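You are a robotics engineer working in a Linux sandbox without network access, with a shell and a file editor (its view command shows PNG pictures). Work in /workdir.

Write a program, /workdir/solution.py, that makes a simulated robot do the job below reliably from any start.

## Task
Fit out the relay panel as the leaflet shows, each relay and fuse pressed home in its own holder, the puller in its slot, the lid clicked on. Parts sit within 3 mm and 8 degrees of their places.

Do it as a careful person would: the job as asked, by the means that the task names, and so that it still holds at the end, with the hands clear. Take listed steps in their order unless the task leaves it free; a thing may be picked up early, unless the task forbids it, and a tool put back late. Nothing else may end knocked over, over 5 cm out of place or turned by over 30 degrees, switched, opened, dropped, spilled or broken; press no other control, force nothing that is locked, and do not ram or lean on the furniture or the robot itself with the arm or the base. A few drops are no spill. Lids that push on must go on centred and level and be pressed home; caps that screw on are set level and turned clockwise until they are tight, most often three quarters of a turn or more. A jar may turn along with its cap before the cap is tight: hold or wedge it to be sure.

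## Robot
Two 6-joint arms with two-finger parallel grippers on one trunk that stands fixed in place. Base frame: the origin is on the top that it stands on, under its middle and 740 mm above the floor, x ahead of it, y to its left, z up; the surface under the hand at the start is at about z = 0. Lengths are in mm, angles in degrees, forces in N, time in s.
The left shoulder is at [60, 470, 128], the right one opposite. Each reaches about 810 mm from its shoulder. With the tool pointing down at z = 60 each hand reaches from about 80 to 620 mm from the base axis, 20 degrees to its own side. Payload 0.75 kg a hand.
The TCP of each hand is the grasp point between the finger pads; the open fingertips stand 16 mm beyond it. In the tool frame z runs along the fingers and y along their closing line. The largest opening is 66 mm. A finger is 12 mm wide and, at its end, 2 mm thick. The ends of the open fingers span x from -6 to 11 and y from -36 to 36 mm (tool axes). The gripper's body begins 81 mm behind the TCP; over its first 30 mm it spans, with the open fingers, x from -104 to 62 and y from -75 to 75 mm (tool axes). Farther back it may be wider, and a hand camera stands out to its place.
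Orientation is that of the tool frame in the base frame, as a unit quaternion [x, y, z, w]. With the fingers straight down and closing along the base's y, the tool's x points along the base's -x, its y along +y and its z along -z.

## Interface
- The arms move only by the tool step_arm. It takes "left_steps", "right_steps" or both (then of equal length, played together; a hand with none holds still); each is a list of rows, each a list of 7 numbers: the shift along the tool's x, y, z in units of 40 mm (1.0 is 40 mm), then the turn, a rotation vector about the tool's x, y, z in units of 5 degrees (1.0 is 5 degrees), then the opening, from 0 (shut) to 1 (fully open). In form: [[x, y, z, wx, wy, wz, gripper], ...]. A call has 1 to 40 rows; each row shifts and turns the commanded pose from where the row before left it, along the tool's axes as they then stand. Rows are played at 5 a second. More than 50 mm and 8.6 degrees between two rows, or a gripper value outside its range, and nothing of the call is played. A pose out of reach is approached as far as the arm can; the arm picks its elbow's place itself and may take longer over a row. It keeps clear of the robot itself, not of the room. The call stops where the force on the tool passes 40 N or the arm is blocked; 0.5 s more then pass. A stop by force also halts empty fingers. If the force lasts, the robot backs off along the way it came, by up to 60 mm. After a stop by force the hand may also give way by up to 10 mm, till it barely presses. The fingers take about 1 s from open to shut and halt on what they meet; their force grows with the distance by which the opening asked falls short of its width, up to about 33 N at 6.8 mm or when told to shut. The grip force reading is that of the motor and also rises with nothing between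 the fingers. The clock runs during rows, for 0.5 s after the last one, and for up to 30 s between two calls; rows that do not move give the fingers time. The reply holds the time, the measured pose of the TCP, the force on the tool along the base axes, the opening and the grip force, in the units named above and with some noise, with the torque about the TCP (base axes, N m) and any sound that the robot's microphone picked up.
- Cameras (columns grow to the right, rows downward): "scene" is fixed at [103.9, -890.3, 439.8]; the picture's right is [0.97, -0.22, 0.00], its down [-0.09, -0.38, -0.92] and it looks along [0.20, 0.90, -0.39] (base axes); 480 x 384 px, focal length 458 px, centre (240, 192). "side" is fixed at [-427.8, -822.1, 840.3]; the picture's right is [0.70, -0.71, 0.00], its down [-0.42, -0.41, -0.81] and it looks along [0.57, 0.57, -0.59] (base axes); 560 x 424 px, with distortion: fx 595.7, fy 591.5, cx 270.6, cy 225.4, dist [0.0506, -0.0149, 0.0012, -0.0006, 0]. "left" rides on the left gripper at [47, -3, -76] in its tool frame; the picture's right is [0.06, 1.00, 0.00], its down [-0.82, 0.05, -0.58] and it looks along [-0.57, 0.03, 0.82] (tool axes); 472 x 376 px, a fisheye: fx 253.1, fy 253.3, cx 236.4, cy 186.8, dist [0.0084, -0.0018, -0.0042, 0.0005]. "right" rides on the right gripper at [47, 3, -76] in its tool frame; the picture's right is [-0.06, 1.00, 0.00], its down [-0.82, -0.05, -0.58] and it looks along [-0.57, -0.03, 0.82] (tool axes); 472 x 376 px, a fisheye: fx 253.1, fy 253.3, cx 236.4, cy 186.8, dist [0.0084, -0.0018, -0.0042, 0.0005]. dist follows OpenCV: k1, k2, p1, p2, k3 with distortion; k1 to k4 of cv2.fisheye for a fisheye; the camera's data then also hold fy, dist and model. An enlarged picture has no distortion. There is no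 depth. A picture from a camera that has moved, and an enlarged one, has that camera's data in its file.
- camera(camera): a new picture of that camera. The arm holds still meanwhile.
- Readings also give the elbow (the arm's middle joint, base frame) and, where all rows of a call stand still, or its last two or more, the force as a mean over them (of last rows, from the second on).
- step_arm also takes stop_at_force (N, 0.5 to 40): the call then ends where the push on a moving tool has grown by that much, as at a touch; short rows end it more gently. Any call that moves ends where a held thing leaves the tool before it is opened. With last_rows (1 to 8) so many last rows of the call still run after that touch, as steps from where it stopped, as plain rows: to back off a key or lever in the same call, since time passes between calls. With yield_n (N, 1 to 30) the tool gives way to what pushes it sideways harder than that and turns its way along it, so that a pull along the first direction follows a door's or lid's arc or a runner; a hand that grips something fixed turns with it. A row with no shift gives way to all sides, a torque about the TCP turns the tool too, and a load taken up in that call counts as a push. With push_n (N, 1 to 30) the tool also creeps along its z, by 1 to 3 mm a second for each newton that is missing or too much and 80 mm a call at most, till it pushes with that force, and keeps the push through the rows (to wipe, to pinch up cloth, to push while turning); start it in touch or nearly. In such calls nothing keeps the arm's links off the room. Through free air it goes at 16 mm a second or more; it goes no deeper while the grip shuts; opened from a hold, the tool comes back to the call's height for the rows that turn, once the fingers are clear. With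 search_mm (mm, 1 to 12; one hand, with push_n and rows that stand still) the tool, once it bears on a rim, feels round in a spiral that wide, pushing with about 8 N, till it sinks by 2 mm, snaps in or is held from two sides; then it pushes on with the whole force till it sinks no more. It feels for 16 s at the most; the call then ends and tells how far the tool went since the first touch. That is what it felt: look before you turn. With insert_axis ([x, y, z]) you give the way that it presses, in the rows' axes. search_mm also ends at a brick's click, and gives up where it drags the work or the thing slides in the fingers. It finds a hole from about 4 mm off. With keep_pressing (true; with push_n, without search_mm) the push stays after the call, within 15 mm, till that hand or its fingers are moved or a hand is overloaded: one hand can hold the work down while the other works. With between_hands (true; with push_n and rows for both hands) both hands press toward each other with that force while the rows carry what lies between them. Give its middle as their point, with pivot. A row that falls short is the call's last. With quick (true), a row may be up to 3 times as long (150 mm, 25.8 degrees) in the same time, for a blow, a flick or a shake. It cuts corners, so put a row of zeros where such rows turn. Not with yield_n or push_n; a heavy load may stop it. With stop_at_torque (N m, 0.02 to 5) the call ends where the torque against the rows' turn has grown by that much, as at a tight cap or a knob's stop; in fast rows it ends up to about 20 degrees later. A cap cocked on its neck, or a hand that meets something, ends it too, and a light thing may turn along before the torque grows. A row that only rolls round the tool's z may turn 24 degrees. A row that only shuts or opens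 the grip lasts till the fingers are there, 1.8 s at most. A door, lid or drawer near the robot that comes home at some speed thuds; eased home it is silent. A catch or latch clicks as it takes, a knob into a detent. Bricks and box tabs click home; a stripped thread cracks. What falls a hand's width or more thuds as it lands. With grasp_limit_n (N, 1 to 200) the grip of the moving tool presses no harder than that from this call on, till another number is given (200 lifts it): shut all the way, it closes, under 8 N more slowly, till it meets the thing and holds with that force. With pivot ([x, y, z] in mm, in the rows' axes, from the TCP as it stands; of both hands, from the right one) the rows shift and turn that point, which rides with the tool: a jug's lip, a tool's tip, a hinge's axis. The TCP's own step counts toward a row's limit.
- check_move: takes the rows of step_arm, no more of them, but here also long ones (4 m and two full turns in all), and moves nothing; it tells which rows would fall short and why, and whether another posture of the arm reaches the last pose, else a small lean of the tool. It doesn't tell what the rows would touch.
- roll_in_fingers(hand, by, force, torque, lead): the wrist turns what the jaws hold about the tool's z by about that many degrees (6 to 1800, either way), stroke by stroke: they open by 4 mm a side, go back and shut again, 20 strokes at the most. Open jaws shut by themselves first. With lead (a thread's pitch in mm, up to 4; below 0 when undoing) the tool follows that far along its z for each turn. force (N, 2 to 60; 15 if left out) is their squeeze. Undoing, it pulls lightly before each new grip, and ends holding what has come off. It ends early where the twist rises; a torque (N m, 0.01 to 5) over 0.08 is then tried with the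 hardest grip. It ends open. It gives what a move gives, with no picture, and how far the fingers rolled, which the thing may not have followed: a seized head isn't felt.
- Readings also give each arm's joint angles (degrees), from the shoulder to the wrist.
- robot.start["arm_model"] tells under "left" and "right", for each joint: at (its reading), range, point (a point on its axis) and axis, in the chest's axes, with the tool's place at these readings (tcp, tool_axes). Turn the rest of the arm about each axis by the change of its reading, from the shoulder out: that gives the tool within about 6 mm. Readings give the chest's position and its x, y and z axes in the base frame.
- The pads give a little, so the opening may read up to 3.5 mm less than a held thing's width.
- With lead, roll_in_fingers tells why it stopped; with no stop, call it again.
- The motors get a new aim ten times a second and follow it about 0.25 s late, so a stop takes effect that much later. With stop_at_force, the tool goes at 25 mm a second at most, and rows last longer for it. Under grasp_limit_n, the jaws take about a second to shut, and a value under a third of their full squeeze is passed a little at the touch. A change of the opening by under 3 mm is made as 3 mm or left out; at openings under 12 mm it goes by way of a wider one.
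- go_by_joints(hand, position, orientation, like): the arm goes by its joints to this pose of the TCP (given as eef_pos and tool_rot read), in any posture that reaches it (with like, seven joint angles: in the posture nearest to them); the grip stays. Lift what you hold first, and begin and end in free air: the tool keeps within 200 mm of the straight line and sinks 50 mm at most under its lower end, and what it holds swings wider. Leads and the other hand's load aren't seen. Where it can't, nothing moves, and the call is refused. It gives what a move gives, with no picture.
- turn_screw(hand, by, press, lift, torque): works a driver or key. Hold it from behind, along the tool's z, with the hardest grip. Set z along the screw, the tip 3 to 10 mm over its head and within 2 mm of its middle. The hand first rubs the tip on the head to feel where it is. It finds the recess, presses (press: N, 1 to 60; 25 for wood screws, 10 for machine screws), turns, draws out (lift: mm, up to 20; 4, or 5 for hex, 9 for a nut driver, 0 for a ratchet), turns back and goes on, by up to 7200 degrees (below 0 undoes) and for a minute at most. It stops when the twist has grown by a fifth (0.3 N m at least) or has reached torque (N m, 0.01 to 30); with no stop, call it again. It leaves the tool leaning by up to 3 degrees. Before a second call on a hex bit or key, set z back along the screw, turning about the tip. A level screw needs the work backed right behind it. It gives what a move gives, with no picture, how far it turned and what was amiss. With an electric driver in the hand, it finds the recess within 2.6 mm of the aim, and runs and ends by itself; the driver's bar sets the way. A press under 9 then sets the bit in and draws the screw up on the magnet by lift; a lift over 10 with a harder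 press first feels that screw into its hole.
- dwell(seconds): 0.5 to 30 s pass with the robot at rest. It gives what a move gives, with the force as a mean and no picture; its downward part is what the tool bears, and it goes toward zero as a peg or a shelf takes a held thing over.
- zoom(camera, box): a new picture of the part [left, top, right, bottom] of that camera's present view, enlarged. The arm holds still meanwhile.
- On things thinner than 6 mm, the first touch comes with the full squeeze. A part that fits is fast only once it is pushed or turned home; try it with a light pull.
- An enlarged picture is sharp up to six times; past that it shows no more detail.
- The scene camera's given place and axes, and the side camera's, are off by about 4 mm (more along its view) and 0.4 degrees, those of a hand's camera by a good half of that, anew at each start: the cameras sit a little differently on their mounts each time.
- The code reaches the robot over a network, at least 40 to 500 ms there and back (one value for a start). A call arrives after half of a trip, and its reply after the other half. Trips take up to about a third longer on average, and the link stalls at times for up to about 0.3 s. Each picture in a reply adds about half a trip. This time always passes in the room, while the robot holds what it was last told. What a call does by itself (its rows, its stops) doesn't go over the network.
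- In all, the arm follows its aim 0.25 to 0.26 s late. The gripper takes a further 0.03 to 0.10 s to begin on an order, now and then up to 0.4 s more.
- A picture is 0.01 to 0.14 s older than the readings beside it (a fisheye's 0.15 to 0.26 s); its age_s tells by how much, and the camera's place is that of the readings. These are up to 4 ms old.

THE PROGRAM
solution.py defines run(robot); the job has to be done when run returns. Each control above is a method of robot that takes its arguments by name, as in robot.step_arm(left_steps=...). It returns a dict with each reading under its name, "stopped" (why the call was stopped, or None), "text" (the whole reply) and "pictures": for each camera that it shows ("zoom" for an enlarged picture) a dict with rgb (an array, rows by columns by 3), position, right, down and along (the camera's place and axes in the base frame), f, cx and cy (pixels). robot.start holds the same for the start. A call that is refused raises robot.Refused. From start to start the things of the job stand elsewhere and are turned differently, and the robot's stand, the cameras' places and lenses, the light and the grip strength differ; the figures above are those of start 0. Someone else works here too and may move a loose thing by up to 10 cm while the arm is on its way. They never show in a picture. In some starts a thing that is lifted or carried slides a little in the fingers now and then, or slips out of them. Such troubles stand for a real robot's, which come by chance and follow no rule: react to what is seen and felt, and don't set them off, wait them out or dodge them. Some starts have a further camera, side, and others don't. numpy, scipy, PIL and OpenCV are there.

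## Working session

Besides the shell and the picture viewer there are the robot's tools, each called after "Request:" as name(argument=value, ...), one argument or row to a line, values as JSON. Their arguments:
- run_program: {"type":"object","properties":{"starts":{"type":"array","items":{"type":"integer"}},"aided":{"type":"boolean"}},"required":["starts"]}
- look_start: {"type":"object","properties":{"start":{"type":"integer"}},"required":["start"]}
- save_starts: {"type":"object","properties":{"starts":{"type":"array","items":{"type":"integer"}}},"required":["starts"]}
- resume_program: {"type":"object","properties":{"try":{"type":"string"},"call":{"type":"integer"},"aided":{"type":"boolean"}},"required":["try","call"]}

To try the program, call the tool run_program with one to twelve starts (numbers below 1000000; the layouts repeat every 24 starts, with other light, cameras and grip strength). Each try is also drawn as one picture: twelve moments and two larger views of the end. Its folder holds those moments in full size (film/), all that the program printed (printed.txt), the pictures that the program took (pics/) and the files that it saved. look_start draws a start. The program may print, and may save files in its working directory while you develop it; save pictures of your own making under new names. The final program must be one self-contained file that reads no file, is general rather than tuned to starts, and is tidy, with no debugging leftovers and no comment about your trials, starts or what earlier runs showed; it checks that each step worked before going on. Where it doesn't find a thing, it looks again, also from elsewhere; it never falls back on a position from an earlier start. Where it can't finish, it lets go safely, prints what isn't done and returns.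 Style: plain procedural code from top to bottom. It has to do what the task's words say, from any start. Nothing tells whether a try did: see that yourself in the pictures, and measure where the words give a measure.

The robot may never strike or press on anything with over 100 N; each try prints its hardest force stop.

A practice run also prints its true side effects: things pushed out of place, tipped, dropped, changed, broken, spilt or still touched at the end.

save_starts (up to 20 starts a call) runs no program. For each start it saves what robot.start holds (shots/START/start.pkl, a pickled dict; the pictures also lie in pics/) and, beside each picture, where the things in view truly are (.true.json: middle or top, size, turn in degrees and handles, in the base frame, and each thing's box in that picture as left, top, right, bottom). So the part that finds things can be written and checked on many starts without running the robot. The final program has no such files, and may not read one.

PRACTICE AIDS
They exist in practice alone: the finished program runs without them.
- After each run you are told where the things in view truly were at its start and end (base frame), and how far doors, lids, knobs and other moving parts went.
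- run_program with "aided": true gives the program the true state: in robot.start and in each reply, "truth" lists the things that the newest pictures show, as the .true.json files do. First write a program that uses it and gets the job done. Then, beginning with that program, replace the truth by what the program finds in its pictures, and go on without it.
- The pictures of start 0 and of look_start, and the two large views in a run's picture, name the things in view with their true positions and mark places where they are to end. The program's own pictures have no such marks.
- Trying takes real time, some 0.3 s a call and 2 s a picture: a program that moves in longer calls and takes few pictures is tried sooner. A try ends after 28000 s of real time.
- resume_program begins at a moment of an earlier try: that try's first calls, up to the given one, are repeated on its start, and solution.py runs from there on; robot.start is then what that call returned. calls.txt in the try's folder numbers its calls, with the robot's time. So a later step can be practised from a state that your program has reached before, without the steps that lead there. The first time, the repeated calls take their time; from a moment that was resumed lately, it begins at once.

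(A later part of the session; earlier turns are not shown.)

```bash
cd /workdir/dev; cat src/30_panel.py src/35_kinds.py src/40_room.py
```

```text
# ---------------------------------------------------------------- the panel
# Panel frame: origin in the middle of its top, x away from the robot, y to the left.

PANEL_HEIGHT, COLLAR_HEIGHT = 34.0, 3.45
RIM = {"cube": (31.3, 31.3), "micro": (26.2, 18.6), "maxi": (12.2, 32.6), "mini": (22.2, 8.5), "puller": (11.6, 15.1)}
PRINT_X = {"cube": 17.3, "micro": 19.75, "maxi": -15.1, "mini": -55.2}

# name, kind, place on the panel, the label printed by it and that label's height and width
HOLDERS = [
    ("black relay", "cube", (38, 84), "FAN", (5.8, 14.9)),
    ("yellow relay", "cube", (38, 37), "GLOW", (5.6, 23.3)),
    ("grey relay", "cube", (38, -10), "PUMP", (5.8, 21.7)),
    ("small brown relay", "micro", (38, -51), "HORN", (4.6, 17.5)),
    ("small blue relay", "micro", (38, -88), "LAMP", (4.7, 17.9)),
    ("large blue fuse", "maxi", (-4, 82), "60 A", (5.6, 15.0)),
    ("large orange fuse", "maxi", (-4, 36), "40 A", (5.6, 14.9)),
    ("large red fuse", "maxi", (-4, -10), "50 A", (5.6, 14.9)),
    ("large green fuse", "maxi", (-4, -56), "30 A", (5.6, 14.9)),
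    ("small orange fuse", "mini", (-39, 92), "5", (5.4, 4.5)),
    ("small red fuse", "mini", (-39, 69), "10", (5.4, 7.4)),
    ("small blue fuse", "mini", (-39, 46), "15", (5.8, 7.8)),
    ("small yellow fuse", "mini", (-39, 23), "20", (5.4, 8.2)),
    ("small red fuse", "mini", (-39, 0), "10", (5.4, 7.4)),
    ("small green fuse", "mini", (-39, -23), "30", (5.2, 8.2)),
    ("small white fuse", "mini", (-39, -46), "25", (5.4, 8.2)),
    ("small blue fuse", "mini", (-39, -69), "15", (5.8, 7.8)),
    ("small purple fuse", "mini", (-39, -92), "3", (5.2, 4.5)),
    ("fuse puller", "puller", (-4, -94), "", None),
]
PANEL = {}


def mark_template(size, text, blur, cell):
    """What a holder's rim or a printed label looks like from above."""
    half = [int(np.ceil((s / 2 + (1.0 if text else 1.5)) / cell)) for s in size]
    X, Y = np.meshgrid(*[(np.arange(8 * n + 4) - 4 * n - 1.5) * cell / 4 for n in half], indexing="ij")
    if text:
        sheet = np.zeros((120, 420), np.uint8)
        cv2.putText(sheet, text, (20, 90), cv2.FONT_HERSHEY_SIMPLEX, 3, 255, 12, cv2.LINE_AA)
        x, y, w, h = cv2.boundingRect(sheet)
        image = sample(sheet, np.stack([x + w / 2 - 0.5 + Y * w / size[1], y + h / 2 - 0.5 + X * h / size[0]], -1)) / 255
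    else:
        image = np.abs(np.maximum(np.abs(X) - size[0] / 2, np.abs(Y) - size[1] / 2)) < 1.0
    image = cv2.resize(image.astype(np.float32), (2 * half[1] + 1, 2 * half[0] + 1), interpolation=cv2.INTER_AREA)
    return cv2.GaussianBlur(image, (0, 0), blur / cell, borderType=cv2.BORDER_CONSTANT)


def draw_panel():
    """Templates of the single marks, and a rough one of the whole top."""
    marks, whole = [], np.zeros((131, 221), np.float32)
    for index, (_, kind, (x, y), text, size) in enumerate(HOLDERS):
        found = [((x, y, COLLAR_HEIGHT), RIM[kind], "")]
        if text:
            found.append(((PRINT_X[kind], y + (0.0 if text[0] == "1" or kind in ("cube", "micro") else 0.2), 0), size, text))
        for place, extent, words in found:
            marks.append(dict(holder=index, place=np.array(place), text=words, image=mark_template(extent, words, 0.5, 0.25)))
            small = mark_template(extent, words, 0.8, 1.0) * (1.0 if words else 0.5)
            i, j = round(65 - place[0]) - small.shape[0] // 2, round(110 - place[1]) - small.shape[1] // 2
            whole[i:i + small.shape[0], j:j + small.shape[1]] += small
    PANEL.update(marks=marks, whole=whole - cv2.GaussianBlur(whole, (0, 0), 3), sights=[], filled={})


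def peak(scores):
    """The best score and its place, to a fraction of a cell, from the middle of the array."""
    _, best, _, (j, i) = cv2.minMaxLoc(scores)
    if not (0 < i < scores.shape[0] - 1 and 0 < j < scores.shape[1] - 1):
        return -1.0, np.zeros(2)
    fine = [0.5 * (a - b) / (a - 2 * best + b - 1e-9)
            for a, b in (scores[[i - 1, i + 1], j], scores[i, [j - 1, j + 1]])]
    return best, np.array([i, j]) + fine - (np.array(scores.shape) - 1) / 2


def plan_view(picture, image, to_camera, middle, shape, cell):
    """The image laid on a level plane: rows run along -x, columns along -y."""
    X, Y = np.meshgrid(*[-(np.arange(n) - (n - 1) / 2) * cell for n in shape], indexing="ij")
    return sample(image, project(picture, apply(to_camera, np.stack([X, Y, 0 * X], -1) + middle)))


def brightness(picture):
    return np.sqrt(picture["rgb"].mean(2, dtype=np.float32))


def rough_panel(picture, C, reach, turns, heights):
    """Corrects a camera pose in the panel's frame by matching the whole top."""
    grey, whole = brightness(picture), PANEL["whole"]
    best = (-np.inf, C)
    for height in heights:
        for turn in turns:
            tried = twist([0, 0, height, 0, 0, turn]) @ C
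            view = plan_view(picture, grey, inv(tried), (0, 0, 1), np.array(whole.shape) + 2 * reach, 1.0)
            view = np.clip(view - cv2.GaussianBlur(view, (0, 0), 3), -1, 1)
            score, place = peak(cv2.matchTemplate(view, whole, cv2.TM_CCORR))
            if score > best[0]:
                best = (score, shifted(tried, [*place, 0]))
    return best[1]


def fine_panel(picture, C, reaches=(6, 4, 2.5), spread=(25, 5), least=5):
    """Fits a camera pose in the panel's frame to the marks; gives it, how many agree, and its covariance."""
    grey, scale, first = brightness(picture), 253 / picture["f"], C
    for reach in reaches:
        to_camera, places, pixels = inv(C), [], []
        for mark in PANEL["marks"]:
            covered = not mark["text"] and mark["holder"] in PANEL["filled"]
            if covered or not inside(picture, project(picture, apply(to_camera, mark["place"])), 5):
                continue
            view = plan_view(picture, grey, to_camera, mark["place"], np.array(mark["image"].shape) + int(8 * reach), 0.25)
            score, place = peak(cv2.matchTemplate(view, mark["image"], cv2.TM_CCOEFF_NORMED))
            if score > (0.55 if mark["text"] else 0.35):
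                places.append(mark["place"])
                pixels.append(project(picture, apply(to_camera, mark["place"] - [*place * 0.25, 0])))
        if len(places) < least:
            return first, 0, None

        def misfit(v):
            seen = project(picture, apply(inv(twist(v) @ C), places))
            return np.r_[scale * (seen - pixels).ravel(), 0.25 * twist_of(twist(v) @ C @ inv(first)) / np.repeat(spread, 3)]

        fit = least_squares(misfit, np.zeros(6), loss="cauchy", f_scale=(reach / 3.2) ** 1.7, max_nfev=12)
        C = twist(fit.x) @ C
    agreed = int(np.sum(np.hypot(*fit.fun[:-6].reshape(-1, 2).T) < 0.6))
    return C, agreed, np.linalg.inv(fit.jac.T @ fit.jac + 1e-6 * np.eye(6)) * 0.25 ** 2


def sight_panel(picture, reach=0, turns=range(-6, 7, 2), least=12):
    """The camera's pose in the panel's frame, kept for the calibration; None if the panel doesn't show."""
    C = inv(PANEL["pose"]) @ camera_of(picture)
    if reach:
        C = rough_panel(picture, C, reach, turns, (-10, 0, 10))
    C, agreed, covariance = fine_panel(picture, C)
    if agreed < least:
        return None
    whiten = np.linalg.inv(np.linalg.cholesky(covariance + np.diag([0.15] * 3 + [0.05] * 3) ** 2))
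    PANEL["sights"].append(dict(hand=picture["hand"], q=picture["q"], seen=inv(C), whiten=whiten))
    return C


def calibrate():
    """Fits both arms' errors and the panel's place and turn to all sightings."""
    def misfit(v):
        PANEL["pose"] = twist([v[0], v[1], PANEL_HEIGHT, 0, 0, v[2]])
        for hand, errors in zip(HANDS, v[3:].reshape(2, -1)):
            set_errors(hand, errors)
        off = [s["whiten"] @ twist_of(inv(PANEL["pose"]) @ camera_of(s) @ s["seen"]) for s in PANEL["sights"]]
        return np.r_[np.ravel(off), v[3:] / np.tile(ERROR_SPREAD, 2)]

    v = np.r_[twist_of(PANEL["pose"])[[0, 1, 5]], ARM[HANDS[0]]["errors"], ARM[HANDS[1]]["errors"]]
    for step in range(5):
        off = misfit(v)
        if step in (0, 2):
            slopes = np.array([(misfit(v + nudge) - off) / 0.01 for nudge in 0.01 * np.eye(len(v))])
        weight = 1 / np.hypot(1, off / 2.5) if step else 1.0
        v = v - np.linalg.solve(slopes * weight @ slopes.T, slopes @ (weight * off))
    return misfit(v)

# ---------------------------------------------------------------- the parts
# Part frame: origin under the middle of the body, z from the blades to the head, x along the blades' width.
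# The lid's body is its handle, and its shell hangs where the others have blades.
#   blades  their width, how far their middles stand from the axis in x and in y, and their length
#   blob    the radius of the part's patch on the map
#   hold    the height at which the pads take it; axes: those of its axes that may lie between them
#   seat    the height of its origin over the panel's top when it is home
#   way     how far it sinks from the first touch; short: how much of that is left to the fingertips
#   probe   the force that may bear on it before it is known to have entered

KINDS = {
    "cube": dict(body=(28, 28, 25), round=1.2, blades=(6.6, 7.2, 7.1, 10.2), blob=13.0,
                 hold=12.0, axes=(0, 1), seat=0, way=10.2, short=2.0, probe=6),
    "micro": dict(body=(23, 15.5, 25), round=1.4, blades=(6.3, 5, 2.8, 10.2), blob=11.0,
                  hold=12.0, axes=(0, 1), seat=0, way=10.2, short=2.0, probe=6),
    "maxi": dict(body=(29.2, 8.9, 21.6), round=0.6, blades=(8.2, 8.2, 0, 12.8), blob=11.5,
                 hold=12.0, axes=(0,), seat=0, way=12.8, short=2.5, probe=6),
    "mini": dict(body=(19.1, 5.0, 12.3), round=0.5, blades=(5.3, 4.65, 0, 6.6), blob=6.5,
                 hold=7.5, axes=(0,), seat=0, way=6.6, short=2.8, probe=12),
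    "puller": dict(body=(12, 8, 36), round=0.5, blades=(0, 0, 0, 0), blob=6.0,
                   hold=25.0, axes=(0, 1), seat=-12, way=15.45, short=0.0, probe=3),
    "lid": dict(body=(60, 11.6, 23), round=1.0, blades=(0, 116, 67.6, 36), blob=20.0,
                hold=12.0, axes=(1,), seat=30, way=6.0, short=0.0, probe=6),
}
HUES = {"red": (0, 9), "orange": (15, 11), "brown": (13, 7), "yellow": (40, 12), "green": (124, 35),
        "blue": (233, 18), "purple": (272, 20), "wood": (26, 9)}
PAD = np.array([3.2, 0, 12.5])


def lattice(xs, ys, zs):
    return np.stack(np.meshgrid(xs, ys, zs, indexing="ij"), -1).reshape(-1, 3).astype(float)


def colour_of(name):
    return {"fuse puller": "white", "lid": "red"}.get(name) or name.split()[-2]


def blade_block(kind):
    width, x, y, length = KINDS[kind]["blades"]
    return x + width / 2, y + 0.4, length


def part_points(kind):
    (w, t, body), (x, y, length) = KINDS[kind]["body"], blade_block(kind)
    xs, ys = [np.linspace(-half, half, int(half / 12) + 2) for half in (x, y)]
    return np.concatenate([lattice([-w / 2, 0, w / 2], [-t / 2, t / 2], [0, body]), lattice(xs, ys, [-length, 0])])


def middle_of(kind, T):
    return apply(T, UP * KINDS[kind]["body"][2] / 2)


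def holder_pose(index, half_turns=0):
    """The pose of a part that is home; no index means the lid."""
    kind, place = ("lid", (0, 0)) if index is None else HOLDERS[index][1:3]
    turn = np.pi * (half_turns + 0.5 * (kind not in ("micro", "mini")))
    return PANEL["pose"] @ pose(rz(turn), [*place, KINDS[kind]["seat"]])


# ---------------------------------------------------------------- keeping clear
# Everything on the table is a box: a pose and half sizes.

TABLE_END, TABLE_BACK = 598.0, 710.0
ROOM = {}
PARTS = []


def box(frame, low, high):
    low, high = np.array(low, float), np.array(high, float)
    return frame @ shifted(np.eye(4), (low + high) / 2), (high - low) / 2


def furnish():
    """Puts the robot's own body and the panel into the room."""
    P, base = PANEL["pose"], np.eye(4)
    ROOM.update(
        body=[box(pose(ry(np.radians(-20)), 0), (-30, -30, 0), (30, 30, 600)), box(base, (-45, -45, 0), (45, 45, 45))]
        + [box(base, (-10, y - 70, 0), (130, y + 70, 170)) for y in (470, -470)]
        + [box(pose(rz(turn), [60, y, 0]), (-100, -42, 0), (100, 42, 20)) for y in (470, -470) for turn in np.arange(4) * np.pi / 4],
        panel=[box(P, (-68, -116, -34), (68, 116, -6)), box(P, (-64, -112, -6), (64, 112, COLLAR_HEIGHT))],
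        plate=[box(P, (-74.5, -145, -34), (74.5, 145, -28))],
        bolts=[box(P, (x - 5.5, y - 5.5, -28), (x + 5.5, y + 5.5, -24)) for x in (-60, 60) for y in (-133, 133)],
        glands=[box(P, (68, y - 8, -26), (84, y + 8, -9)) for y in (70, 35, -61)])


def finger_section(z):
    """The finger's x range, and its inner and outer face counted from the pad, at a height along the tool."""
    back = 16 - z
    return (max(-1.8 - 0.38 * back, -27), 8.2 + 0.21 * back if back < 52 else 28), (0.05 * back, min(2 + 0.35 * back, 25))


def finger_points():
    points = []
    for z in (16, 13, 10, 6, 2, -3, -8, -14, -20, -28, -36, -44, -52, -62, -72):
        xs, ys = finger_section(z)
        points += [lattice(np.linspace(*xs, 4), ys, [z]), lattice(xs, [np.mean(ys)], [z])]
    return np.concatenate(points)


FINGER = finger_points()
PALM = np.concatenate([
    lattice([-27, 0, 27], np.linspace(-75, 75, 9), [-79, -100]),
    lattice([62], [-10, 10], [-82]), lattice([52], [-10, 10], [-70]), lattice([40], [-10, 10], [-79]),
    lattice([-101], [-23, 0, 23], [-96]), lattice([-111], [-23, 0, 23], [-118]), lattice([-80], [-23, 0, 23], [-105, -130]),
    lattice([-60], [-23, 23], [-113]),
    [[45 * np.cos(a), 45 * np.sin(a), z] for a in np.arange(8) * np.pi / 4 for z in (-135, -175, -220)]])


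def hand_points(opening):
    half = FINGER + [0, opening / 2, 0]
    return np.concatenate([half, half * [1, -1, 1], PALM])


def part_boxes(part):
    """The boxes of a part, or one that surely holds it if only its place is known."""
    (w, t, body), (x, y, length) = KINDS[part["kind"]]["body"], blade_block(part["kind"])
    if part["pose"] is None:
        half, height = body / 2 + 0.7 * length + 3, w if part["kind"] == "micro" else t
        return [box(shifted(np.eye(4), part["place"]), (-half, -half, -t / 2), (half, half, height - t / 2 + 2))]
    return [box(part["pose"], (-w / 2, -t / 2, 0), (w / 2, t / 2, body)), box(part["pose"], (-x, -y, -length), (x, y, 0))]


def arm_boxes(hand, q):
    _, roots, _ = chain(hand, q + ARM[hand]["offsets"])
    T, boxes = tool_at(hand, q), []
    for low, high in zip(roots[1:3], roots[2:4]):
        axes = np.linalg.svd([high - low])[2].T
        boxes.append((pose(axes, (low + high) / 2), np.array([175, 40, 40.0])))
    return boxes + [box(T, (-27, -45, -79), (28, 45, 16)), box(T, (-30, -75, -135), (30, 75, -79)),
                    box(T, (-111, -25, -135), (62, 25, -70)), box(T, (-45, -45, -235), (45, 45, -135))]


def obstacles(without=None, more=(), loose=True):
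    boxes = [b for group in ROOM.values() for b in group] + list(more)
    for part in PARTS if loose else []:
        if part is not without and part["place"] is not None:
            boxes += part_boxes(part)
    frames = np.array([inv(frame) for frame, _ in boxes])
    return frames[:, :3, :3], frames[:, :3, 3], np.array([half for _, half in boxes])


def box_distance(local, half):
    out = np.abs(local) - half
    return np.linalg.norm(np.maximum(out, 0), axis=-1) + np.minimum(out.max(-1), 0)


def distances(points, boxes, within=60.0):
    """Each point's distance to the nearest box, up to a limit."""
    R, t, half = boxes
    middle = (points.min(0) + points.max(0)) / 2
    near = box_distance(R @ middle + t, half) < np.linalg.norm(points.max(0) - middle) + within
    if not near.any():
        return np.full(len(points), within)
    local = points @ R[near].transpose(0, 2, 1) + t[near, None]
    return np.minimum(box_distance(local, half[near, None]).min(0), within)


def from_foot(hand, points):
    return np.linalg.norm(points - shoulder(hand) * [1, 1, 0], axis=1).min()


def clearance(hand, q, boxes, points, margins=0.0):
    """How near the tool's points and the arm come to the boxes, the table, or walls that may stand around it."""
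    _, roots, T = chain(hand, q + ARM[hand]["offsets"])
    tool = apply(ARM[hand]["foot"] @ T, points)
    forearm = np.linspace(roots[2], roots[3], 8)
    return min((np.minimum(distances(tool, boxes), tool[:, 2]) - margins).min(),
               distances(forearm, boxes, 110).min() - 50, from_foot(hand, tool) - 112,
               TABLE_END - np.abs(tool[:, 1]).max(), TABLE_END - 45 - np.abs(forearm[:, 1]).max(), TABLE_BACK - tool[:, 0].max())


def way_to(hand, goal, boxes, points, margin):
    """Joint angles to pass through so that the hand keeps clear of everything; None if there is no such way."""
    start = ARM[hand]["q"]
    ends = [(q, tool_at(hand, q)[:3, 3], clearance(hand, q, boxes, points)) for q in (start, goal)]

    def is_clear(a, b):
        for q in joint_path(hand, a, b, 20, 5):
            here = tool_at(hand, q)[:3, 3]
            needed = min([margin] + [room - 1 + 0.15 * np.linalg.norm(here - place) for _, place, room in ends])
            if clearance(hand, q, boxes, points) < needed:
                return False
        return True

    def raised(q, by):
        T = tool_at(hand, q)
        for inward in (0, 0.5, 1.5):
            toward = (shoulder(hand) - T[:3, 3]) * [1, 1, 0]
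            above = joints_for(hand, shifted(T, by * (UP + inward * toward / np.linalg.norm(toward))))
            if within_limits(above):
                return above
        return q

    home = home_joints(hand)
    routes = [[goal]]
    for by in (40, 90, 160):
        first, last = raised(start, by), raised(goal, by)
        routes += [[first, goal], [last, goal], [first, last, goal]]
    routes += [[first, home, last, goal], [home, goal]]
    for route in routes:
        if all(is_clear(a, b) for a, b in zip([start] + route, route)):
            return route
    return None


def other_than(hand):
    return HANDS[1 - HANDS.index(hand)]


def travel(hand, T, held=None, rest=1, margin=22.0, beside=False):
    """Takes the hand through free air to a pose, beside the other arm or with that one sent home first."""
    goal, other = joints_for(hand, T), other_than(hand)
    if not within_limits(goal):
        return False
    if not beside and np.abs(ARM[other]["q"] - home_joints(other))[:3].max() > 0.1:
        go_home(other)
    points = hand_points(max(ARM[hand]["width"], 66 * ARM[hand]["grip"]))
    if held is not None:
        points = np.concatenate([points, apply(held["in_hand"], part_points(held["kind"]))])
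    route = way_to(hand, goal, obstacles(held, arm_boxes(other, ARM[other]["q"])), points, margin)
    if route is None:
        return False
    path = [q for a, b in zip([ARM[hand]["q"]] + route, route) for q in joint_path(hand, a, b)]
    if follow(hand, path, rest):
        return True
    resync(hand)
    return False


def home_joints(hand):
    return joints_for(hand, pose(DOWN, [290, 450 * SIDE[hand], 250]))


def go_home(hand):
    return travel(hand, tool_at(hand, home_joints(hand)), rest=0, beside=True)


def viewing(target, R, distance, aim=(-0.66, 0, 0.75)):
    """The tool pose that has the target so far before the camera, just beyond the fingertips."""
    return pose(R, np.asarray(target) - R @ (np.array(aim) * distance + LENS))


def go_to_view(hand, target, distance, unlike=(), slant=0.0):
    """Puts the camera over a point, as nearly upright (or at the given slant) as the arm and the room allow."""
    boxes, points, choices = obstacles(), hand_points(66), []
    ARM[hand]["grip"] = 1.0
    for yaw in range(0, 360, 20):
        for tilt in (-10, 5, 20, 32, 42, 55):
            for lean in (0, -20, 20):
                for far in (1.0, 1.4):
                    T = viewing(target, tool_turn(yaw, tilt, lean), distance * far)
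                    q = joints_for(hand, T)
                    if within_limits(q, 2):
                        ray = (apply(T, LENS) - target) / (distance * far)
                        cost = abs(np.degrees(np.arccos(min(ray[2], 1))) - slant) + 50 * (far - 1)
                        cost += 0.25 * np.degrees(np.abs(q - ARM[hand]["q"])).max()
                        cost += sum(max(0, 80 - 200 * np.linalg.norm(ray - seen)) for seen in unlike)
                        choices.append((cost, len(choices), T, q, ray))
    for _, _, T, q, ray in sorted(choices)[:150]:
        if clearance(hand, q, boxes, points) > 24 and travel(hand, T, rest=2):
            return ray
    return None
```

```bash
cd /workdir/dev; cat src/60_look.py src/65_plan.py
```

```text
# ---------------------------------------------------------------- looking

# yaw, tilt, distance and sideways aim of the views from which an arm learns its errors
PANEL_VIEWS = ((90, 20, 260, 30), (90, 50, 260, 30), (90, 35, 180, -30), (135, 30, 210, 30), (180, 10, 200, 40),
               (20, 35, 190, 50), (-10, 10, 230, 50), (-90, -15, 230, 50), (-110, -30, 280, 30))
TABLE_VIEWS = ((120, 110), (130, 300), (300, 480), (330, 270), (470, 130), (540, 380))


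def view_table(hand, spots):
    pictures = []
    for x, y in spots:
        if go_to_view(hand, np.array([x, y * SIDE[hand], 0.0]), 320) is not None:
            pictures.append(photo(hand))
    return pictures


def get_bearings():
    """Finds the panel, learns each arm's errors from it and maps the table; tells whether all that worked."""
    PANEL["pose"] = pose(np.eye(3), [295, 0, PANEL_HEIGHT])
    furnish()
    ROOM.update(racks=[], seated=[], unseen=[box(np.eye(4), (-100, -700, 0), (800, 700, 62))],
                leaflet=[box(pose(ry(np.radians(20)), [450, 0, 0]), (0, -430, -50), (250, 190, 310))])
    pictures = []
    for hand in HANDS:
        own, side = [], SIDE[hand]
        for yaw, tilt, distance, aside in PANEL_VIEWS:
            T = viewing(apply(PANEL["pose"], [0, aside * side, 0]), tool_turn(side * yaw, tilt), distance, (-0.57, 0, 0.82))
            if not travel(hand, T, rest=2, margin=15):
                continue
            own.append(photo(hand))
            first = not PANEL["sights"]
            seen = sight_panel(own[-1], 150, range(-18, 19, 3)) if first else sight_panel(own[-1], 40)
            if seen is not None:
                if first:
                    x, y, _, _, _, turn = twist_of(camera_of(own[-1]) @ inv(seen))
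                    PANEL["pose"] = twist([x, y, PANEL_HEIGHT, 0, 0, turn])
                calibrate()
        if sum(sight["hand"] == hand for sight in PANEL["sights"]) < 3:
            return False
        wide = view_table(hand, TABLE_VIEWS)
        for picture in wide:
            sight_panel(picture, 20, least=15)
        calibrate()
        ARM[hand]["tint"] = table_tint(own + wide)
        pictures += own + wide
    say("sights", len(PANEL["sights"]), calibrate().std(), PANEL["pose"][:3, 3])  # dev
    furnish()
    draw_map(pictures)
    if not find_furniture():
        return False
    del ROOM["unseen"]
    spot_all()
    return True


def spot_all():
    for part in PARTS:
        set_pose(part, None)
        if part["kind"] == "lid":
            spot_lid(part)
        elif part["kind"] == "puller" and not part.get("disturbed"):
            spot_puller(part)
    spot_parts()
    keep("map", map=np.uint8(np.clip(MAP["colours"] * 190, 0, 255)), st=state())  # dev


def survey():
    """Maps the table anew."""
    say("SURVEY")  # dev
    pictures = [picture for hand in HANDS for picture in view_table(hand, ((300, 40), (190, 20)) + TABLE_VIEWS)]
    if pictures:
        draw_map(pictures)
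        spot_all()


def colour_seen(views, kind, T):
    """Of the colours that such parts have, the one that this part shows."""
    colour = body_colour(views, kind, T)
    hue, saturation = hue_of(colour)
    names = sorted({colour_of(name) for name, its_kind, *_ in HOLDERS if its_kind == kind})
    if kind == "cube" and (saturation < 0.4 or colour.max() < 0.3):
        return "black" if colour.max() < 0.38 else "grey"
    if kind == "puller" or (kind == "mini" and saturation < 0.22):
        return "white"
    telling = {"red": -4, "orange": 12}
    return min((name for name in names if name in HUES), key=lambda name: abs((hue - telling.get(name, HUES[name][0]) + 180) % 360 - 180))


def is_level(T):
    return np.abs(T[2, :3]).max() > 0.9998


def levelled(views, part, T):
    """The pose made level, unless the part leans on something."""
    kind, middle = part["kind"], middle_of(part["kind"], T)
    if abs(T[2, 2]) > 0.8:
        return T
    on_edge = abs(T[2, 0]) > 0.7
    level = lying(kind, *middle[:2], floor_at(middle), np.degrees(np.arctan2(T[1, 2], T[0, 2])), on_edge)
    level = fit_part(views, kind, level, (2, 1.5, 1), (level, [0.3, 3, 3, 5, 0.1, 0.1] if on_edge else [3, 0.3, 3, 0.1, 5, 0.1]))
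    propped = distances(apply(level, part_points(kind)), obstacles(part)).min() < 3
    return T if propped and (judge(views, kind, T) - judge(views, kind, level)) @ MERIT > 0.06 else level


def refit_upright(pictures, part):
    """The pose of the lid or the puller where it is thought to stand; None if it doesn't."""
    kind, views = part["kind"], [prepared(picture, part["colour"]) for picture in pictures]
    poses = []
    for shift in lattice([-5, 0, 5], [-5, 0, 5], [0]):
        start = shifted(part["pose"], shift)
        poses.append(fit_part(views, kind, start, (5, 4, 3, 2, 1.5, 1, 0.7), (start, [8, 8, 0.5, 0.1, 0.1, 5])))
    merits = [judge(views, kind, T) @ MERIT for T in poses]
    say("upright", kind, max(merits), twist_of(inv(part["pose"]) @ poses[int(np.argmax(merits))]))  # dev
    return poses[int(np.argmax(merits))] if max(merits) > (0.5 if kind == "lid" else 0.36) else None


def recognise(pictures, part, thorough):
    """The kind, colour and pose of what lies at a part's place; None if nothing fits."""
    if part["kind"] in ("lid", "puller") and part["pose"] is not None and part["pose"][2, 2] > 0.9:
        T = refit_upright(pictures, part)
        return None if T is None else (part["kind"], part["colour"], T)
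    colour, floor = part["colour"], float(floor_at(part["place"]))
    for _ in range(2):
        views, fits = [prepared(picture, colour) for picture in pictures], []
        for kind in sorted({part["kind"], "cube", "micro", "maxi", "mini"}, key=lambda k: (k != part["kind"], k)):
            place = recentred(views, kind, np.r_[part["place"][:2], floor + KINDS[kind]["body"][1] / 2])
            fits.append((*locate(views, kind, place, floor, thorough and kind == part["kind"]), kind))
            if fits[0][1] > 1.0:
                break
        T, merit, lead, kind = max(fits, key=lambda fit: fit[1] + 0.25 * (fit[3] == "puller"))
        supposed, colour = colour, colour_seen(views, kind, T)
        if colour == supposed:
            break
    say("see", kind, colour, merit, lead, middle_of(kind, T))  # dev
    if merit + 0.25 * (kind == "puller") < (0.85 if thorough else 0.98) or lead < (0.02 if thorough else 0.07):
        return None
    return kind, colour, levelled(views, dict(part, kind=kind) if kind != part["kind"] else part, T)


def look_at(part):
    """Looks closely at a part's place and notes what lies there; tells whether it is that part."""
    place, pictures, rays, found = part["place"], [], [], None
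    for count in range(3):
        slant = 35 if part["kind"] in ("lid", "puller") else 25 * min(count, 1)
        for hand in sorted(HANDS, key=lambda h: -SIDE[h] * place[1]):
            ray = go_to_view(hand, place, 205, rays, slant)
            if ray is not None:
                rays.append(ray)
                pictures.append(photo(hand, place, 110 if part["kind"] == "lid" else 90))
                break
        if count and pictures:
            found = recognise(pictures, part, count == 2)
            if found:
                break
    keep("look", pics=pictures, found=found, part=dict(part))  # dev
    twins = [other for other in PARTS if found and (other["kind"], other["colour"]) == found[:2]]
    set_pose(part, None)
    if twins:
        middle = middle_of(found[0], found[2])
        for other in PARTS:
            if other["place"] is not None and np.linalg.norm((other["place"] - middle)[:2]) < 12:
                set_pose(other, None)
        set_pose(min(twins, key=lambda other: (other is not part, other["pose"] is not None)), found[2])
    if part["pose"] is None:
        MAP["wrong"].append((part["name"], place))
        part["disturbed"] = True
    spot_parts()
    return part["pose"] is not None


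def find(name):
    """A loose part of that name with its pose freshly measured; None if there is none to be seen."""
    for turn in range(3):
        if turn:
            survey()
        for _ in range(3):
            spotted = [part for part in PARTS if part["name"] == name and part["place"] is not None]
            if not spotted:
                break
            part = min(spotted, key=lambda p: (p.get("failures", 0), p["pose"] is None))
            was_seen = part["pose"] is not None
            if look_at(part):
                return part
            if was_seen:
                break
    return None


# ---------------------------------------------------------------- choosing grips and places
# A part lies on its side, so it is taken with the tool leaning far over its head. Then it hangs
# blades down from a tool that leans the other way. If it doesn't lie right for that, it is moved first.

FINGERTIP = lattice([-1.8, 8.2], [0], [16])
CHANCE = np.random.default_rng(0)


def joint_cost(hand, T, rise):
    """Little if the joints are far from their ends at a pose and above it; infinite if they can't get there."""
    q = joints_for(hand, T)
    if not within_limits(q):
        return np.inf
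    q = np.array([q, joints_for(hand, shifted(T, UP * rise))])
    spare = np.degrees(np.minimum(q - JOINT_LOW, JOINT_HIGH - q)).min(0)
    return float(np.exp(-spare / 7).sum()) if np.all(spare > 0) else np.inf


def room_cost(hand, T, opening, boxes):
    """Little if the hand has room at a pose, where its tips may touch what lies under them; infinite if not."""
    points, raised = hand_points(opening), shifted(T, 2 * UP)
    margins, q = 0.06 * (16 - points[:, 2]), joints_for(hand, raised)
    if not within_limits(q) or clearance(hand, q, boxes, points, margins) < 1.2:
        return np.inf
    return 1.5 * np.exp(-(distances(apply(raised, points), boxes) - margins).min() / 5)


def allowed(hand, T, opening=33):
    """Whether the robot lets the hand come so near its own foot."""
    if from_foot(hand, apply(T, hand_points(opening))) > 155:
        return True
    start, above = ARM[hand]["q"], joints_for(hand, shifted(T, 100 * UP))
    poses = [ARM[hand]["command"]] + [forward(hand, start + (above - start) * share) for share in np.linspace(0.2, 1, 5)]
    poses.append(forward(hand, joints_for(hand, shifted(T, -4 * UP))))
    rows = [row_between(A, B, 0.5) for A, B in zip(poses, poses[1:])]
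    return "robot's body" not in LINK["robot"].check_move(**{hand + "_steps": rows})["text"]


def grip_pose(kind, P, R, point):
    """The tool pose whose pads hold a point of a part, raised if the fingertips would be lower than the part."""
    T = pose(R, apply(P, point) - R @ PAD)
    lowest = apply(P, part_points(kind))[:, 2].min()
    return shifted(T, UP * max(0, lowest - 0.3 - apply(T, FINGERTIP)[:, 2].min()))


def grip_width(kind, in_hand):
    w, t, body = KINDS[kind]["body"]
    return (w, t, body + blade_block(kind)[2])[int(np.abs(in_hand[1, :3]).argmax())]


def best_opening(hand, T, width, boxes):
    """The cost of taking or leaving a part at a pose, and how far to open for it."""
    if distances(apply(shifted(T, 2 * UP), hand_points(width - 3)[:2 * len(FINGER)]), boxes).min() < 1:
        return np.inf, width
    roomy = room_cost(hand, T, width + 10, boxes)
    return (roomy, width + 10) if roomy < np.inf else (room_cost(hand, T, width + 5.5, boxes) + 1, width + 5.5)


def setting_cost(hand, kind, goal, in_hand, boxes):
    T = shifted(goal, UP * KINDS[kind]["short"]) @ inv(in_hand)
    cost = joint_cost(hand, T, 45)
    return cost + room_cost(hand, T, grip_width(kind, in_hand) + 6, boxes) if cost < np.inf else cost


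def direct_plans(kind, P, index, boxes):
    """The ways to take a part and set it home in one go, cheapest first: cost, hand, tool pose, opening, goal."""
    plans, upright = [], P[2, 2] > 0.9
    tilts = {0: 0, 15: 0.1, -15: 0.2, 27: 0.3, -27: 0.5, 38: 0.5, -38: 0.8} if upright else {38: 0, 44: 0.3, 33: 0.7, -48: 2, 27: 0.2, 25: 0.3, 23.5: 0.4}
    for axis in KINDS[kind]["axes"]:
        for yaw in ((90, 270), (0, 180))[axis]:
            for tilt, dislike in tilts.items():
                R = P[:3, :3] @ tool_turn(yaw, tilt)
                if R[2, 2] > (-0.35 if P[2, 3] > 19 else -0.5) or abs(R[2, 1]) > 0.1:
                    continue
                T = grip_pose(kind, P, R, UP * KINDS[kind]["hold"])
                for hand in HANDS:
                    reach = joint_cost(hand, T, 45)
                    for goal in [holder_pose(index, k) for k in (0, 1)] if reach < np.inf else []:
                        setting = setting_cost(hand, kind, goal, inv(T) @ P, boxes)
                        if setting < np.inf:
                            taking, opening = best_opening(hand, T, KINDS[kind]["body"][axis], boxes)
                            plans.append((dislike + reach + setting + taking, hand, T, opening, goal))
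    return sorted((plan for plan in plans if plan[0] < np.inf), key=lambda plan: plan[0])


def moving_grips(kind, P, boxes):
    """The ways to take a part just to move it, cheapest first: cost, hand, tool pose, opening."""
    size, grips = KINDS[kind]["body"], []
    top = apply(P, part_points(kind))[:, 2].max()
    for axis, sign in [(axis, sign) for axis in range(3) for sign in (1, -1) if abs(P[2, axis]) < 0.62]:
        y = sign * P[:3, axis]
        z = (y[2] * y - UP) / np.sqrt(1 - y[2] ** 2)
        middle = UP * (size[2] - blade_block(kind)[2] * (axis == 2)) / 2
        along = np.cross(y, z) @ P[:3, :3]
        for tilt in (0, 15, -15, 30, -30, 42, -42, -50, -56):
            R = np.stack([np.cross(y, z), y, z], 1) @ ry(np.radians(tilt))
            for hand in HANDS:
                for slide, lift in ((0, 0), (0, 2), (0.2, 0), (-0.2, 0), (0, 5), (0.2, 3), (-0.2, 3), (0, 9)):
                    T = shifted(grip_pose(kind, P, R, middle + slide * along * size), lift * UP)
                    reach = joint_cost(hand, T, 30)
                    if reach == np.inf:
                        break
                    taking, opening = best_opening(hand, T, grip_width(kind, inv(T) @ P), boxes)
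                    if taking < np.inf and apply(T, FINGERTIP)[:, 2].min() < top - 3:
                        grips.append((reach + taking + abs(tilt) / 50 + 3 * (axis == 2) + 3 * abs(slide) + lift / 5, hand, T, opening))
                        break
    return sorted(grips, key=lambda grip: grip[0])


def put_pose(kind, S, in_hand):
    """The tool pose that lays a part down, or lets it fall a very little; None if the fingers are in the way."""
    T = S @ inv(in_hand)
    sunk = max(0, floor_at(middle_of(kind, S)) - 0.3 - apply(T, FINGERTIP)[:, 2].min())
    return shifted(T, UP * sunk) if sunk < 3.5 and T[2, 2] < -0.5 else None


def resting_spots(part, boxes):
    """Free places on the table. A large fuse may also lie on a rack, where the tool can lean farther over it."""
    spots = lattice(np.arange(90, 480, 12), np.arange(-480, 481, 12), [0])
    spots = spots[distances(spots + 8 * UP, boxes) > KINDS[part["kind"]]["blob"] + 25]
    taken = [other["place"] for other in PARTS if other is not part and other["place"] is not None]
    for frame, half in ROOM["racks"] if part["kind"] == "maxi" else []:
        tops = apply(frame, lattice(np.arange(-18, -3, 2), np.linspace(-1, 1, 40) * (half[1] - 28), half[2:]))
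        spots = np.concatenate([spots, tops[np.linalg.norm(tops[:, None] - taken, axis=2).min(1) > 45]])
    return spots


def resting_plan(part, index, grips, boxes):
    """The best of the grips (cost, hand, pose in the hand, ...) and a free place from which the part can go home."""
    kind, here, spots = part["kind"], part["place"], resting_spots(part, boxes)
    plans, makeshifts = [], []
    for x, y, floor in spots[CHANCE.integers(len(spots), size=4000)]:
        S = lying(kind, x, y, floor, CHANCE.uniform(0, 360), kind in ("cube", "micro", "puller") and CHANCE.random() < 0.5)
        if kind == "puller" and CHANCE.random() < 0.5:
            S = pose(rz(CHANCE.uniform(0, 2 * np.pi)), [x, y, 0])
        puts = []
        for grip in grips:
            for side in (S, S @ pose(rz(np.pi), 0)):
                T = put_pose(kind, side, grip[2])
                if T is not None and np.linalg.norm(T[:2, 3] - shoulder(grip[1])[:2]) > 220:
                    turned = np.degrees(np.arccos(np.clip(side[2, :3] @ part["pose"][2, :3], -1, 1)))
                    puts.append((grip[0] + joint_cost(grip[1], T, 30) + turned / 60 + np.hypot(x - here[0], y - here[1]) / 400, grip, T, side))
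        for cost, grip, T, side in sorted(puts, key=lambda put: put[0])[:2]:
            cost += room_cost(grip[1], T, grip_width(kind, grip[2]) + 10, boxes) if cost < np.inf else 0
            if cost < np.inf:
                onward = direct_plans(kind, side, index, boxes)
                if onward:
                    plans.append((cost + 2 * onward[0][0] + floor / 17, grip, T, side))
                makeshifts.append((cost + min(joint_cost(other_than(grip[1]), T, 30), 3) + abs(y) / 40, grip, T, side))
                break
        if len(plans) >= 30:
            break
    return min(plans or makeshifts, key=lambda plan: plan[0], default=None)


def fingertip_poses(spot, hands, boxes, onward=0.0):
    """The poses that put shut fingertips on a spot and let them go on by a shift, best first: hand, pose, point of touch."""
    corners, choices = lattice([-1.8, 8.2], [-2, 2], [16]), []
    for hand in hands:
        for yaw, tilt, lean in lattice(range(0, 360, 45), [0, 10, -10, 20, -20, 30, -30, 40], [0, 15, -15]):
            R = PANEL["pose"][:3, :3] @ tool_turn(yaw, tilt, lean)
            point = corners[corners @ R[2] < (corners @ R[2]).min() + 0.1].mean(0)
            T = pose(R, spot - R @ point)
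            cost = joint_cost(hand, T, 35) + abs(tilt) / 30 + abs(lean) / 12 + yaw % 90 / 60 + 0.5 * hands.index(hand)
            if cost < np.inf:
                choices.append((cost + np.abs(joints_for(hand, T) - ARM[hand]["q"]).max() / 4, hand, T, point))
    for _, hand, T, point in sorted(choices, key=lambda choice: choice[0]):
        if all(room_cost(hand, shifted(T, onward * share), 0, boxes) < np.inf for share in (0, 0.5, 1)) and allowed(hand, T, 0):
            yield hand, T, point
```

```bash
cd /workdir/dev; cat src/50_survey.py; cat tr.sh lg.py lg2.py; ls /workdir/runs | tail -30
```

```text
# ---------------------------------------------------------------- the map of the table
# Every wide picture is laid on the table's plane in units of the table's own colour. Their median
# shows each thing's footprint, free of glare, shadows and what stands in the way.

MAP_LOW, MAP_SHAPE, CELL = np.array([-60.0, -600.0]), (400, 600), 2.0
GRID = lattice(*[MAP_LOW[k] + CELL * np.arange(MAP_SHAPE[k]) for k in (0, 1)], [0]).reshape(*MAP_SHAPE, 3)
MAP = {}


def under(boxes, points=GRID, grow=0.0):
    """The height of the boxes over points of the table; zero where there is none."""
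    height = np.zeros(np.shape(points)[:-1])
    for frame, half in boxes:
        covered = np.all(np.abs(apply(inv(frame), points))[..., :2] < half[:2] + grow, -1)
        height = np.maximum(height, covered * (frame[2, 3] + half[2]))
    return height


def floor_at(points):
    return under(ROOM["plate"] + ROOM["panel"] + ROOM["racks"], points)


def finger_mask(picture, opening, grow=3):
    """The pixels that the hand's own fingers cover."""
    to_camera = inv(camera_of(picture)) @ tool_at(picture["hand"], picture["q"])
    mask = np.zeros(picture["rgb"].shape[:2], np.uint8)
    levels = np.unique(FINGER[:, 2])
    for side in (1, -1):
        for low, high in zip(levels, levels[1:]):
            slab = FINGER[(FINGER[:, 2] >= low) & (FINGER[:, 2] <= high)]
            seen = apply(to_camera, (slab + [0, opening / 2, 0]) * [1, side, 1])
            if picture.get("model") == "fisheye" or seen[:, 2].min() > 5:
                cv2.fillConvexPoly(mask, cv2.convexHull(project(picture, seen).astype(np.int32)), 1)
    return cv2.dilate(mask, np.ones((2 * grow + 1, 2 * grow + 1), np.uint8)) > 0


def table_tint(pictures):
    """The colour cast of the bare table in a camera's pictures."""
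    colours = np.concatenate([p["rgb"][::6, ::6].reshape(-1, 3) for p in pictures]).astype(np.float32)
    light = colours.mean(1)
    pale = (light > 0.7 * np.percentile(light, 80)) & (colours.max(1) < 245) & (np.ptp(colours, axis=1) < 0.45 * light)
    return np.median(colours[pale] / light[pale, None], 0)


def table_shade(image, usable, size, tint):
    """The bare table's colour at each pixel of an image, shadows included."""
    light = image.mean(2)
    level = np.percentile(light[usable], 80)
    bare = usable & (np.ptp(image / tint, axis=2) < 0.16 * light) & (light > 0.4 * level)
    weight = cv2.GaussianBlur(np.float32(bare), (0, 0), size) + 1e-3
    filled = np.where(bare, light, (cv2.GaussianBlur(np.float32(light * bare), (0, 0), size) + 1e-3 * level) / weight)
    return cv2.medianBlur(np.uint8(filled), 4 * int(size / 1.5) + 1)[..., None] * tint + 1.0


def lay_out(picture, ground):
    """A wide picture on the map: its colours against the table's, and how much each cell counts."""
    C = camera_of(picture)
    seen = apply(inv(C), ground)
    pixels = project(picture, seen)
    hidden = sample(np.uint8(finger_mask(picture, picture["opening"], 6)), pixels) > 0
    distance = np.linalg.norm(seen, axis=2)
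    steep = (C[2, 3] - ground[..., 2]) / distance
    usable = inside(picture, pixels, 3) & ~hidden & (seen[..., 2] > 0.45 * distance) & (steep > 0.5)
    for hand in HANDS:
        usable &= np.hypot(*(ground - shoulder(hand)).transpose(2, 0, 1)[:2]) > 70
    image = sample(picture["rgb"], pixels).astype(np.float32)
    if usable.sum() < 500:
        return np.zeros((*MAP_SHAPE, 4), np.float32), np.zeros(MAP_SHAPE, np.float32)
    colours = np.float32(image / table_shade(image, usable, 14, ARM[picture["hand"]]["tint"]))
    edges = np.abs(ndimage.gaussian_laplace(np.log(image.mean(2) + 10), 1.0))
    edges = cv2.GaussianBlur(np.minimum(edges / 0.03, 1), (0, 0), 2)
    return np.dstack([colours, edges]), np.float32(usable * steep ** 4 * (300 / distance))


def draw_map(pictures):
    ground = GRID + (floor_at(GRID)[..., None] + 4) * UP
    colours, weights = map(np.array, zip(*[lay_out(picture, ground) for picture in pictures]))
    total = weights.sum(0)
    result = np.ones((*MAP_SHAPE, 4), np.float32)
    for k in range(4):
        order = np.argsort(colours[..., k], 0)
        middle = (np.cumsum(np.take_along_axis(weights, order, 0), 0) >= total / 2).argmax(0)
        result[..., k] = np.take_along_axis(colours[..., k], np.take_along_axis(order, middle[None], 0), 0)[0]
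    result[total == 0] = (1, 1, 1, 0)
    MAP.update(colours=result[..., :3], edges=result[..., 3], wrong=[])


def match_rectangle(scores, size, turns, allowed, filled):
    """The score and the frame of the best place for a rectangle, be it filled or a mere outline."""
    reach = int(np.hypot(*size) / 2 / CELL) + 5
    points = lattice(*[CELL * np.arange(-reach, reach + 1)] * 2, [0]).reshape(2 * reach + 1, -1, 3)
    best = (-np.inf, None)
    for turn in np.radians(turns):
        out = (np.abs(points @ rz(turn))[..., :2] - np.array(size) / 2).max(-1)
        kernel = np.exp(-(out / 2.5) ** 2) if not filled else -out * np.exp(-(out / 5) ** 2)
        found = cv2.filter2D(np.float32(scores), -1, np.float32(kernel / kernel[kernel > 0].sum()), borderType=cv2.BORDER_CONSTANT)
        _, score, _, (j, i) = cv2.minMaxLoc(found, np.uint8(allowed))
        if score > best[0]:
            best = (score, pose(rz(turn), GRID[i, j]))
    return best


def dark_lines():
    light = MAP["colours"].mean(2)
    return np.clip(cv2.morphologyEx(light, cv2.MORPH_BLACKHAT, np.ones((7, 7), np.uint8)), 0, 0.2) * (light > 0.4) / 0.2


def find_furniture():
    """Puts the leaflet and the two racks into the room; tells whether they showed."""
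    ahead, aside = apply(inv(PANEL["pose"]), GRID).transpose(2, 0, 1)[:2]
    foot, frame = match_rectangle(dark_lines(), (0, 416), np.arange(-16, 16.1, 0.5), (ahead > 120) & (ahead < 300), False)
    MAP["leaflet"] = frame
    ROOM["leaflet"] = [box(frame @ pose(ry(np.radians(22)), 0), (-4, -216, -70), (170, 216, 320))]
    wood, scores, ROOM["racks"] = likeness(MAP["colours"], "wood"), [], []
    for side, size in ((-1, (92, 227)), (1, (84, 201))):
        score, frame = match_rectangle(wood, size, np.arange(-20, 20.1, 0.5), side * aside > 200, True)
        ROOM["racks"].append(box(frame, (-size[0] / 2, -size[1] / 2, 0), (size[0] / 2, size[1] / 2, 17)))
        scores.append(score)
    return foot > 0.25 and min(scores) > 0.25


def spot_lid(lid):
    """Gives the lid the pose in which its outline shows on the map."""
    taken = under([box(MAP["leaflet"], (-5, -215, 0), (400, 215, 1))] + ROOM["racks"] + ROOM["plate"], grow=3) > 0
    room = cv2.distanceTransform(np.uint8(~taken), cv2.DIST_L2, 3) * CELL
    allowed = (room > 55) & (GRID[..., 0] > 100) & (np.abs(GRID[..., 1]) < 540)
    score, frame = match_rectangle(dark_lines() * ~taken, (230, 134), np.arange(0, 180, 1.5), allowed, False)
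    if score > 0.25:
        set_pose(lid, shifted(frame, UP * blade_block("lid")[2]))


def spot_puller(puller):
    """Expects the puller upright in the near inner corner of the left rack."""
    frame = ROOM["racks"][1][0]
    set_pose(puller, pose(frame[:3, :3] @ rz(np.pi / 2), apply(frame, [-22, -76, 0]) * [1, 1, 0] + 4 * UP))


def set_pose(part, T):
    part.update(pose=T, place=None if T is None else middle_of(part["kind"], T))


def open_ground():
    """Where loose parts can show on the map."""
    x, y, _ = GRID.transpose(2, 0, 1)
    lid = [b for part in PARTS if part["kind"] == "lid" and part["pose"] is not None for b in part_boxes(part)]
    behind, aside, _ = apply(inv(MAP["leaflet"]), GRID).transpose(2, 0, 1)
    free = (under(ROOM["glands"], grow=1) + under(ROOM["seated"], grow=5) + under(lid, grow=12) == 0)
    free &= (behind < -5) | (np.abs(aside) > 220 + 0.3 * behind)
    free &= (np.abs(y) < 560) & (x > -35) & (x < 690) & (np.hypot(np.maximum(x, 0), y) > 58)
    return free & (np.hypot(np.maximum(x - 60, 0), np.abs(y) - 470) > 112)


def map_likeness(colour):
    """How much each cell of the map looks like a part of that colour, and not like what it lies on."""
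    colours = MAP["colours"]
    on_panel, on_plate, on_rack = [under(ROOM[name], grow=by) > 0 for name, by in (("panel", 7), ("plate", 3), ("racks", 3))]
    (hue, saturation), light = hue_of(colours), colours.max(-1)
    if colour not in HUES:
        solid = ramp(cv2.morphologyEx(MAP["edges"], cv2.MORPH_CLOSE, np.ones((9, 9), np.uint8)), 0.25, 0.55)
        tone = {"black": ramp(light, 0.7, 0.35) * ~on_panel,
                "white": (0.25 * ramp(light, 0.88, 1.05) + 0.75 * ramp(light, 1.02, 1.1)) * (under(ROOM["bolts"], grow=2) == 0),
                "grey": ramp(light - 0.2 * on_plate, 0.3, 0.5) * (0.3 + 0.7 * ramp(light, 1.0, 0.9))}[colour]
        return solid * tone * np.maximum(ramp(saturation, 0.6, 0.4), ramp(light, 0.25, 0.17))
    alike = likeness(colours, colour) * ~(on_rack & (np.abs(hue - 26) < 12))
    if colour == "blue":
        excess = colours[..., 2] - colours[..., 0]
        return alike * np.where(on_plate, ramp(excess / np.percentile(excess[on_plate & ~on_panel], 70), 1.3, 1.9), 1)
    return alike * {"brown": ramp(light, 1.0, 0.8), "orange": ramp(light, 0.6, 0.85)}.get(colour, 1)


def spot_parts():
    """Gives each part that has no place yet the spot of the map that looks most like it."""
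    free, r = open_ground(), np.hypot(*np.mgrid[-16:17, -16:17]) * CELL
    for part in sorted(PARTS, key=lambda p: (p["place"] is None, p["colour"] not in HUES, -KINDS[p["kind"]]["blob"])):
        radius = KINDS[part["kind"]]["blob"]
        if part["kind"] == "lid":
            continue
        if part["place"] is None:
            disc, ring = r <= radius, np.abs(r - 1.5 * radius - 10) < 3
            kernel = np.float32(disc / disc.sum() - ring / ring.sum())
            scores = cv2.filter2D(np.float32(map_likeness(part["colour"]) * free), -1, kernel)
            for place in [place for name, place in MAP["wrong"] if name == part["name"]]:
                scores[np.linalg.norm((GRID - place)[..., :2], axis=2) < 20] = -1
            i, j = np.unravel_index(cv2.GaussianBlur(scores, (0, 0), 1.5).argmax(), MAP_SHAPE)
            if scores[i, j] < 0.12:
                continue
            part["place"] = GRID[i, j] + UP * (floor_at(GRID[i, j]) + KINDS[part["kind"]]["body"][1] / 2)
        free &= np.linalg.norm((GRID - part["place"])[..., :2], axis=2) > radius + 12
#!/bin/bash
# tr.sh folder from count
awk -v p="===== $2 " 'index($0,p){f=1} f' /workdir/runs/$1/trace.txt | grep -v -e ' there ' -e width -e 'take.*True' -e ' move ' -e 'direct' | sed 's/STOP.*limit at/STOP/; s/(the readings.*//; s/  */ /g; s/\[ /[/g; s/ \]/]/g; s/ heard 0//; s/^\([0-9]*\)\/[0-9]*/\1/' | cut -c1-130 | head -$3
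import sys,pickle,numpy as np
from scipy.spatial.transform import Rotation
np.set_printoptions(precision=1,suppress=True,linewidth=200)
L=pickle.load(open(f'/workdir/runs/{sys.argv[1]}/log.pkl','rb'))['log']
for a,b in zip(sys.argv[2::2],sys.argv[3::2]):
  prev=None
  for e in L[int(a)-2:int(b)]:
    r=e['r']; k=[k for k in e['kw'] if k.endswith('steps')]
    if not k or e['name']!='step_arm': print(e['n'],e['name']); continue
    h=k[0][:-6]; R=Rotation.from_quat(r[h+'_tool_rot']).as_matrix(); p=np.array(r[h+'_eef_pos'])+R@[3.2,0,12.5]; rows=np.array(e['kw'][k[0]])
    d=R@(rows[:,:3].sum(0)*40+np.cross(np.radians(rows[:,3:6].sum(0)*5),[3.2,0,12.5]))
    if prev is not None: print(e['n'],h[0],len(rows),'cmd',d,'got',p-prev,'F',np.array(r[h+'_contact_force']).round(),r[h+'_grip_width'])
    prev=p
  print(p,r.get(h+'_joint angles'))
import sys,pickle,numpy as np
from dv import *
np.set_printoptions(precision=1,suppress=True,linewidth=200)
L=pickle.load(open(f'/workdir/runs/{sys.argv[1]}/log.pkl','rb'))['log']
a,b=int(sys.argv[2]),int(sys.argv[3]); st=pickle.load(open(f'/workdir/shots/{sys.argv[1].split("start")[1]}/start.pkl','rb'))
C={h:read_pose(st,h) for h in HANDS}
for e in L[:b]:
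    r=e['r']
    if e['name']=='go_by_joints': C[e['kw']['hand']]=pose(Rotation.from_quat(e['kw']['orientation']).as_matrix(),e['kw']['position'])
    if e['name']!='step_arm': continue
    h=[k for k in e['kw'] if k.endswith('steps')][0][:-6]
    for row in e['kw'][h+'_steps']: C[h]=C[h]@twist(np.r_[np.array(row[:3])*40,np.array(row[3:6])*5])
    if r['stopped'] or 'out of reach' in r['text']: C[h]=read_pose(r,h)
    if e['n']>=a: print(e['n'],h[0],len(e['kw'][h+'_steps']),r['clock'],'cmd',np.degrees(inverse(h,C[h])).round(2).tolist(),'q-cmd',np.degrees(inverse(h,read_pose(r,h))-inverse(h,C[h])).round(2).tolist())
012_start8
012_start9
013_start0
014_start0
015_start0
016_start0
017_start0
018_start0
019_start0
020_start0
021_start0
022_start0
023_start0
024_start0
025_start0
025_start3
025_start5
026_start0
026_start3
026_start7
027_start0
027_start3
028_start0
028_start1
028_start2
028_start3
028_start4
028_start5
028_start6
028_start9
```

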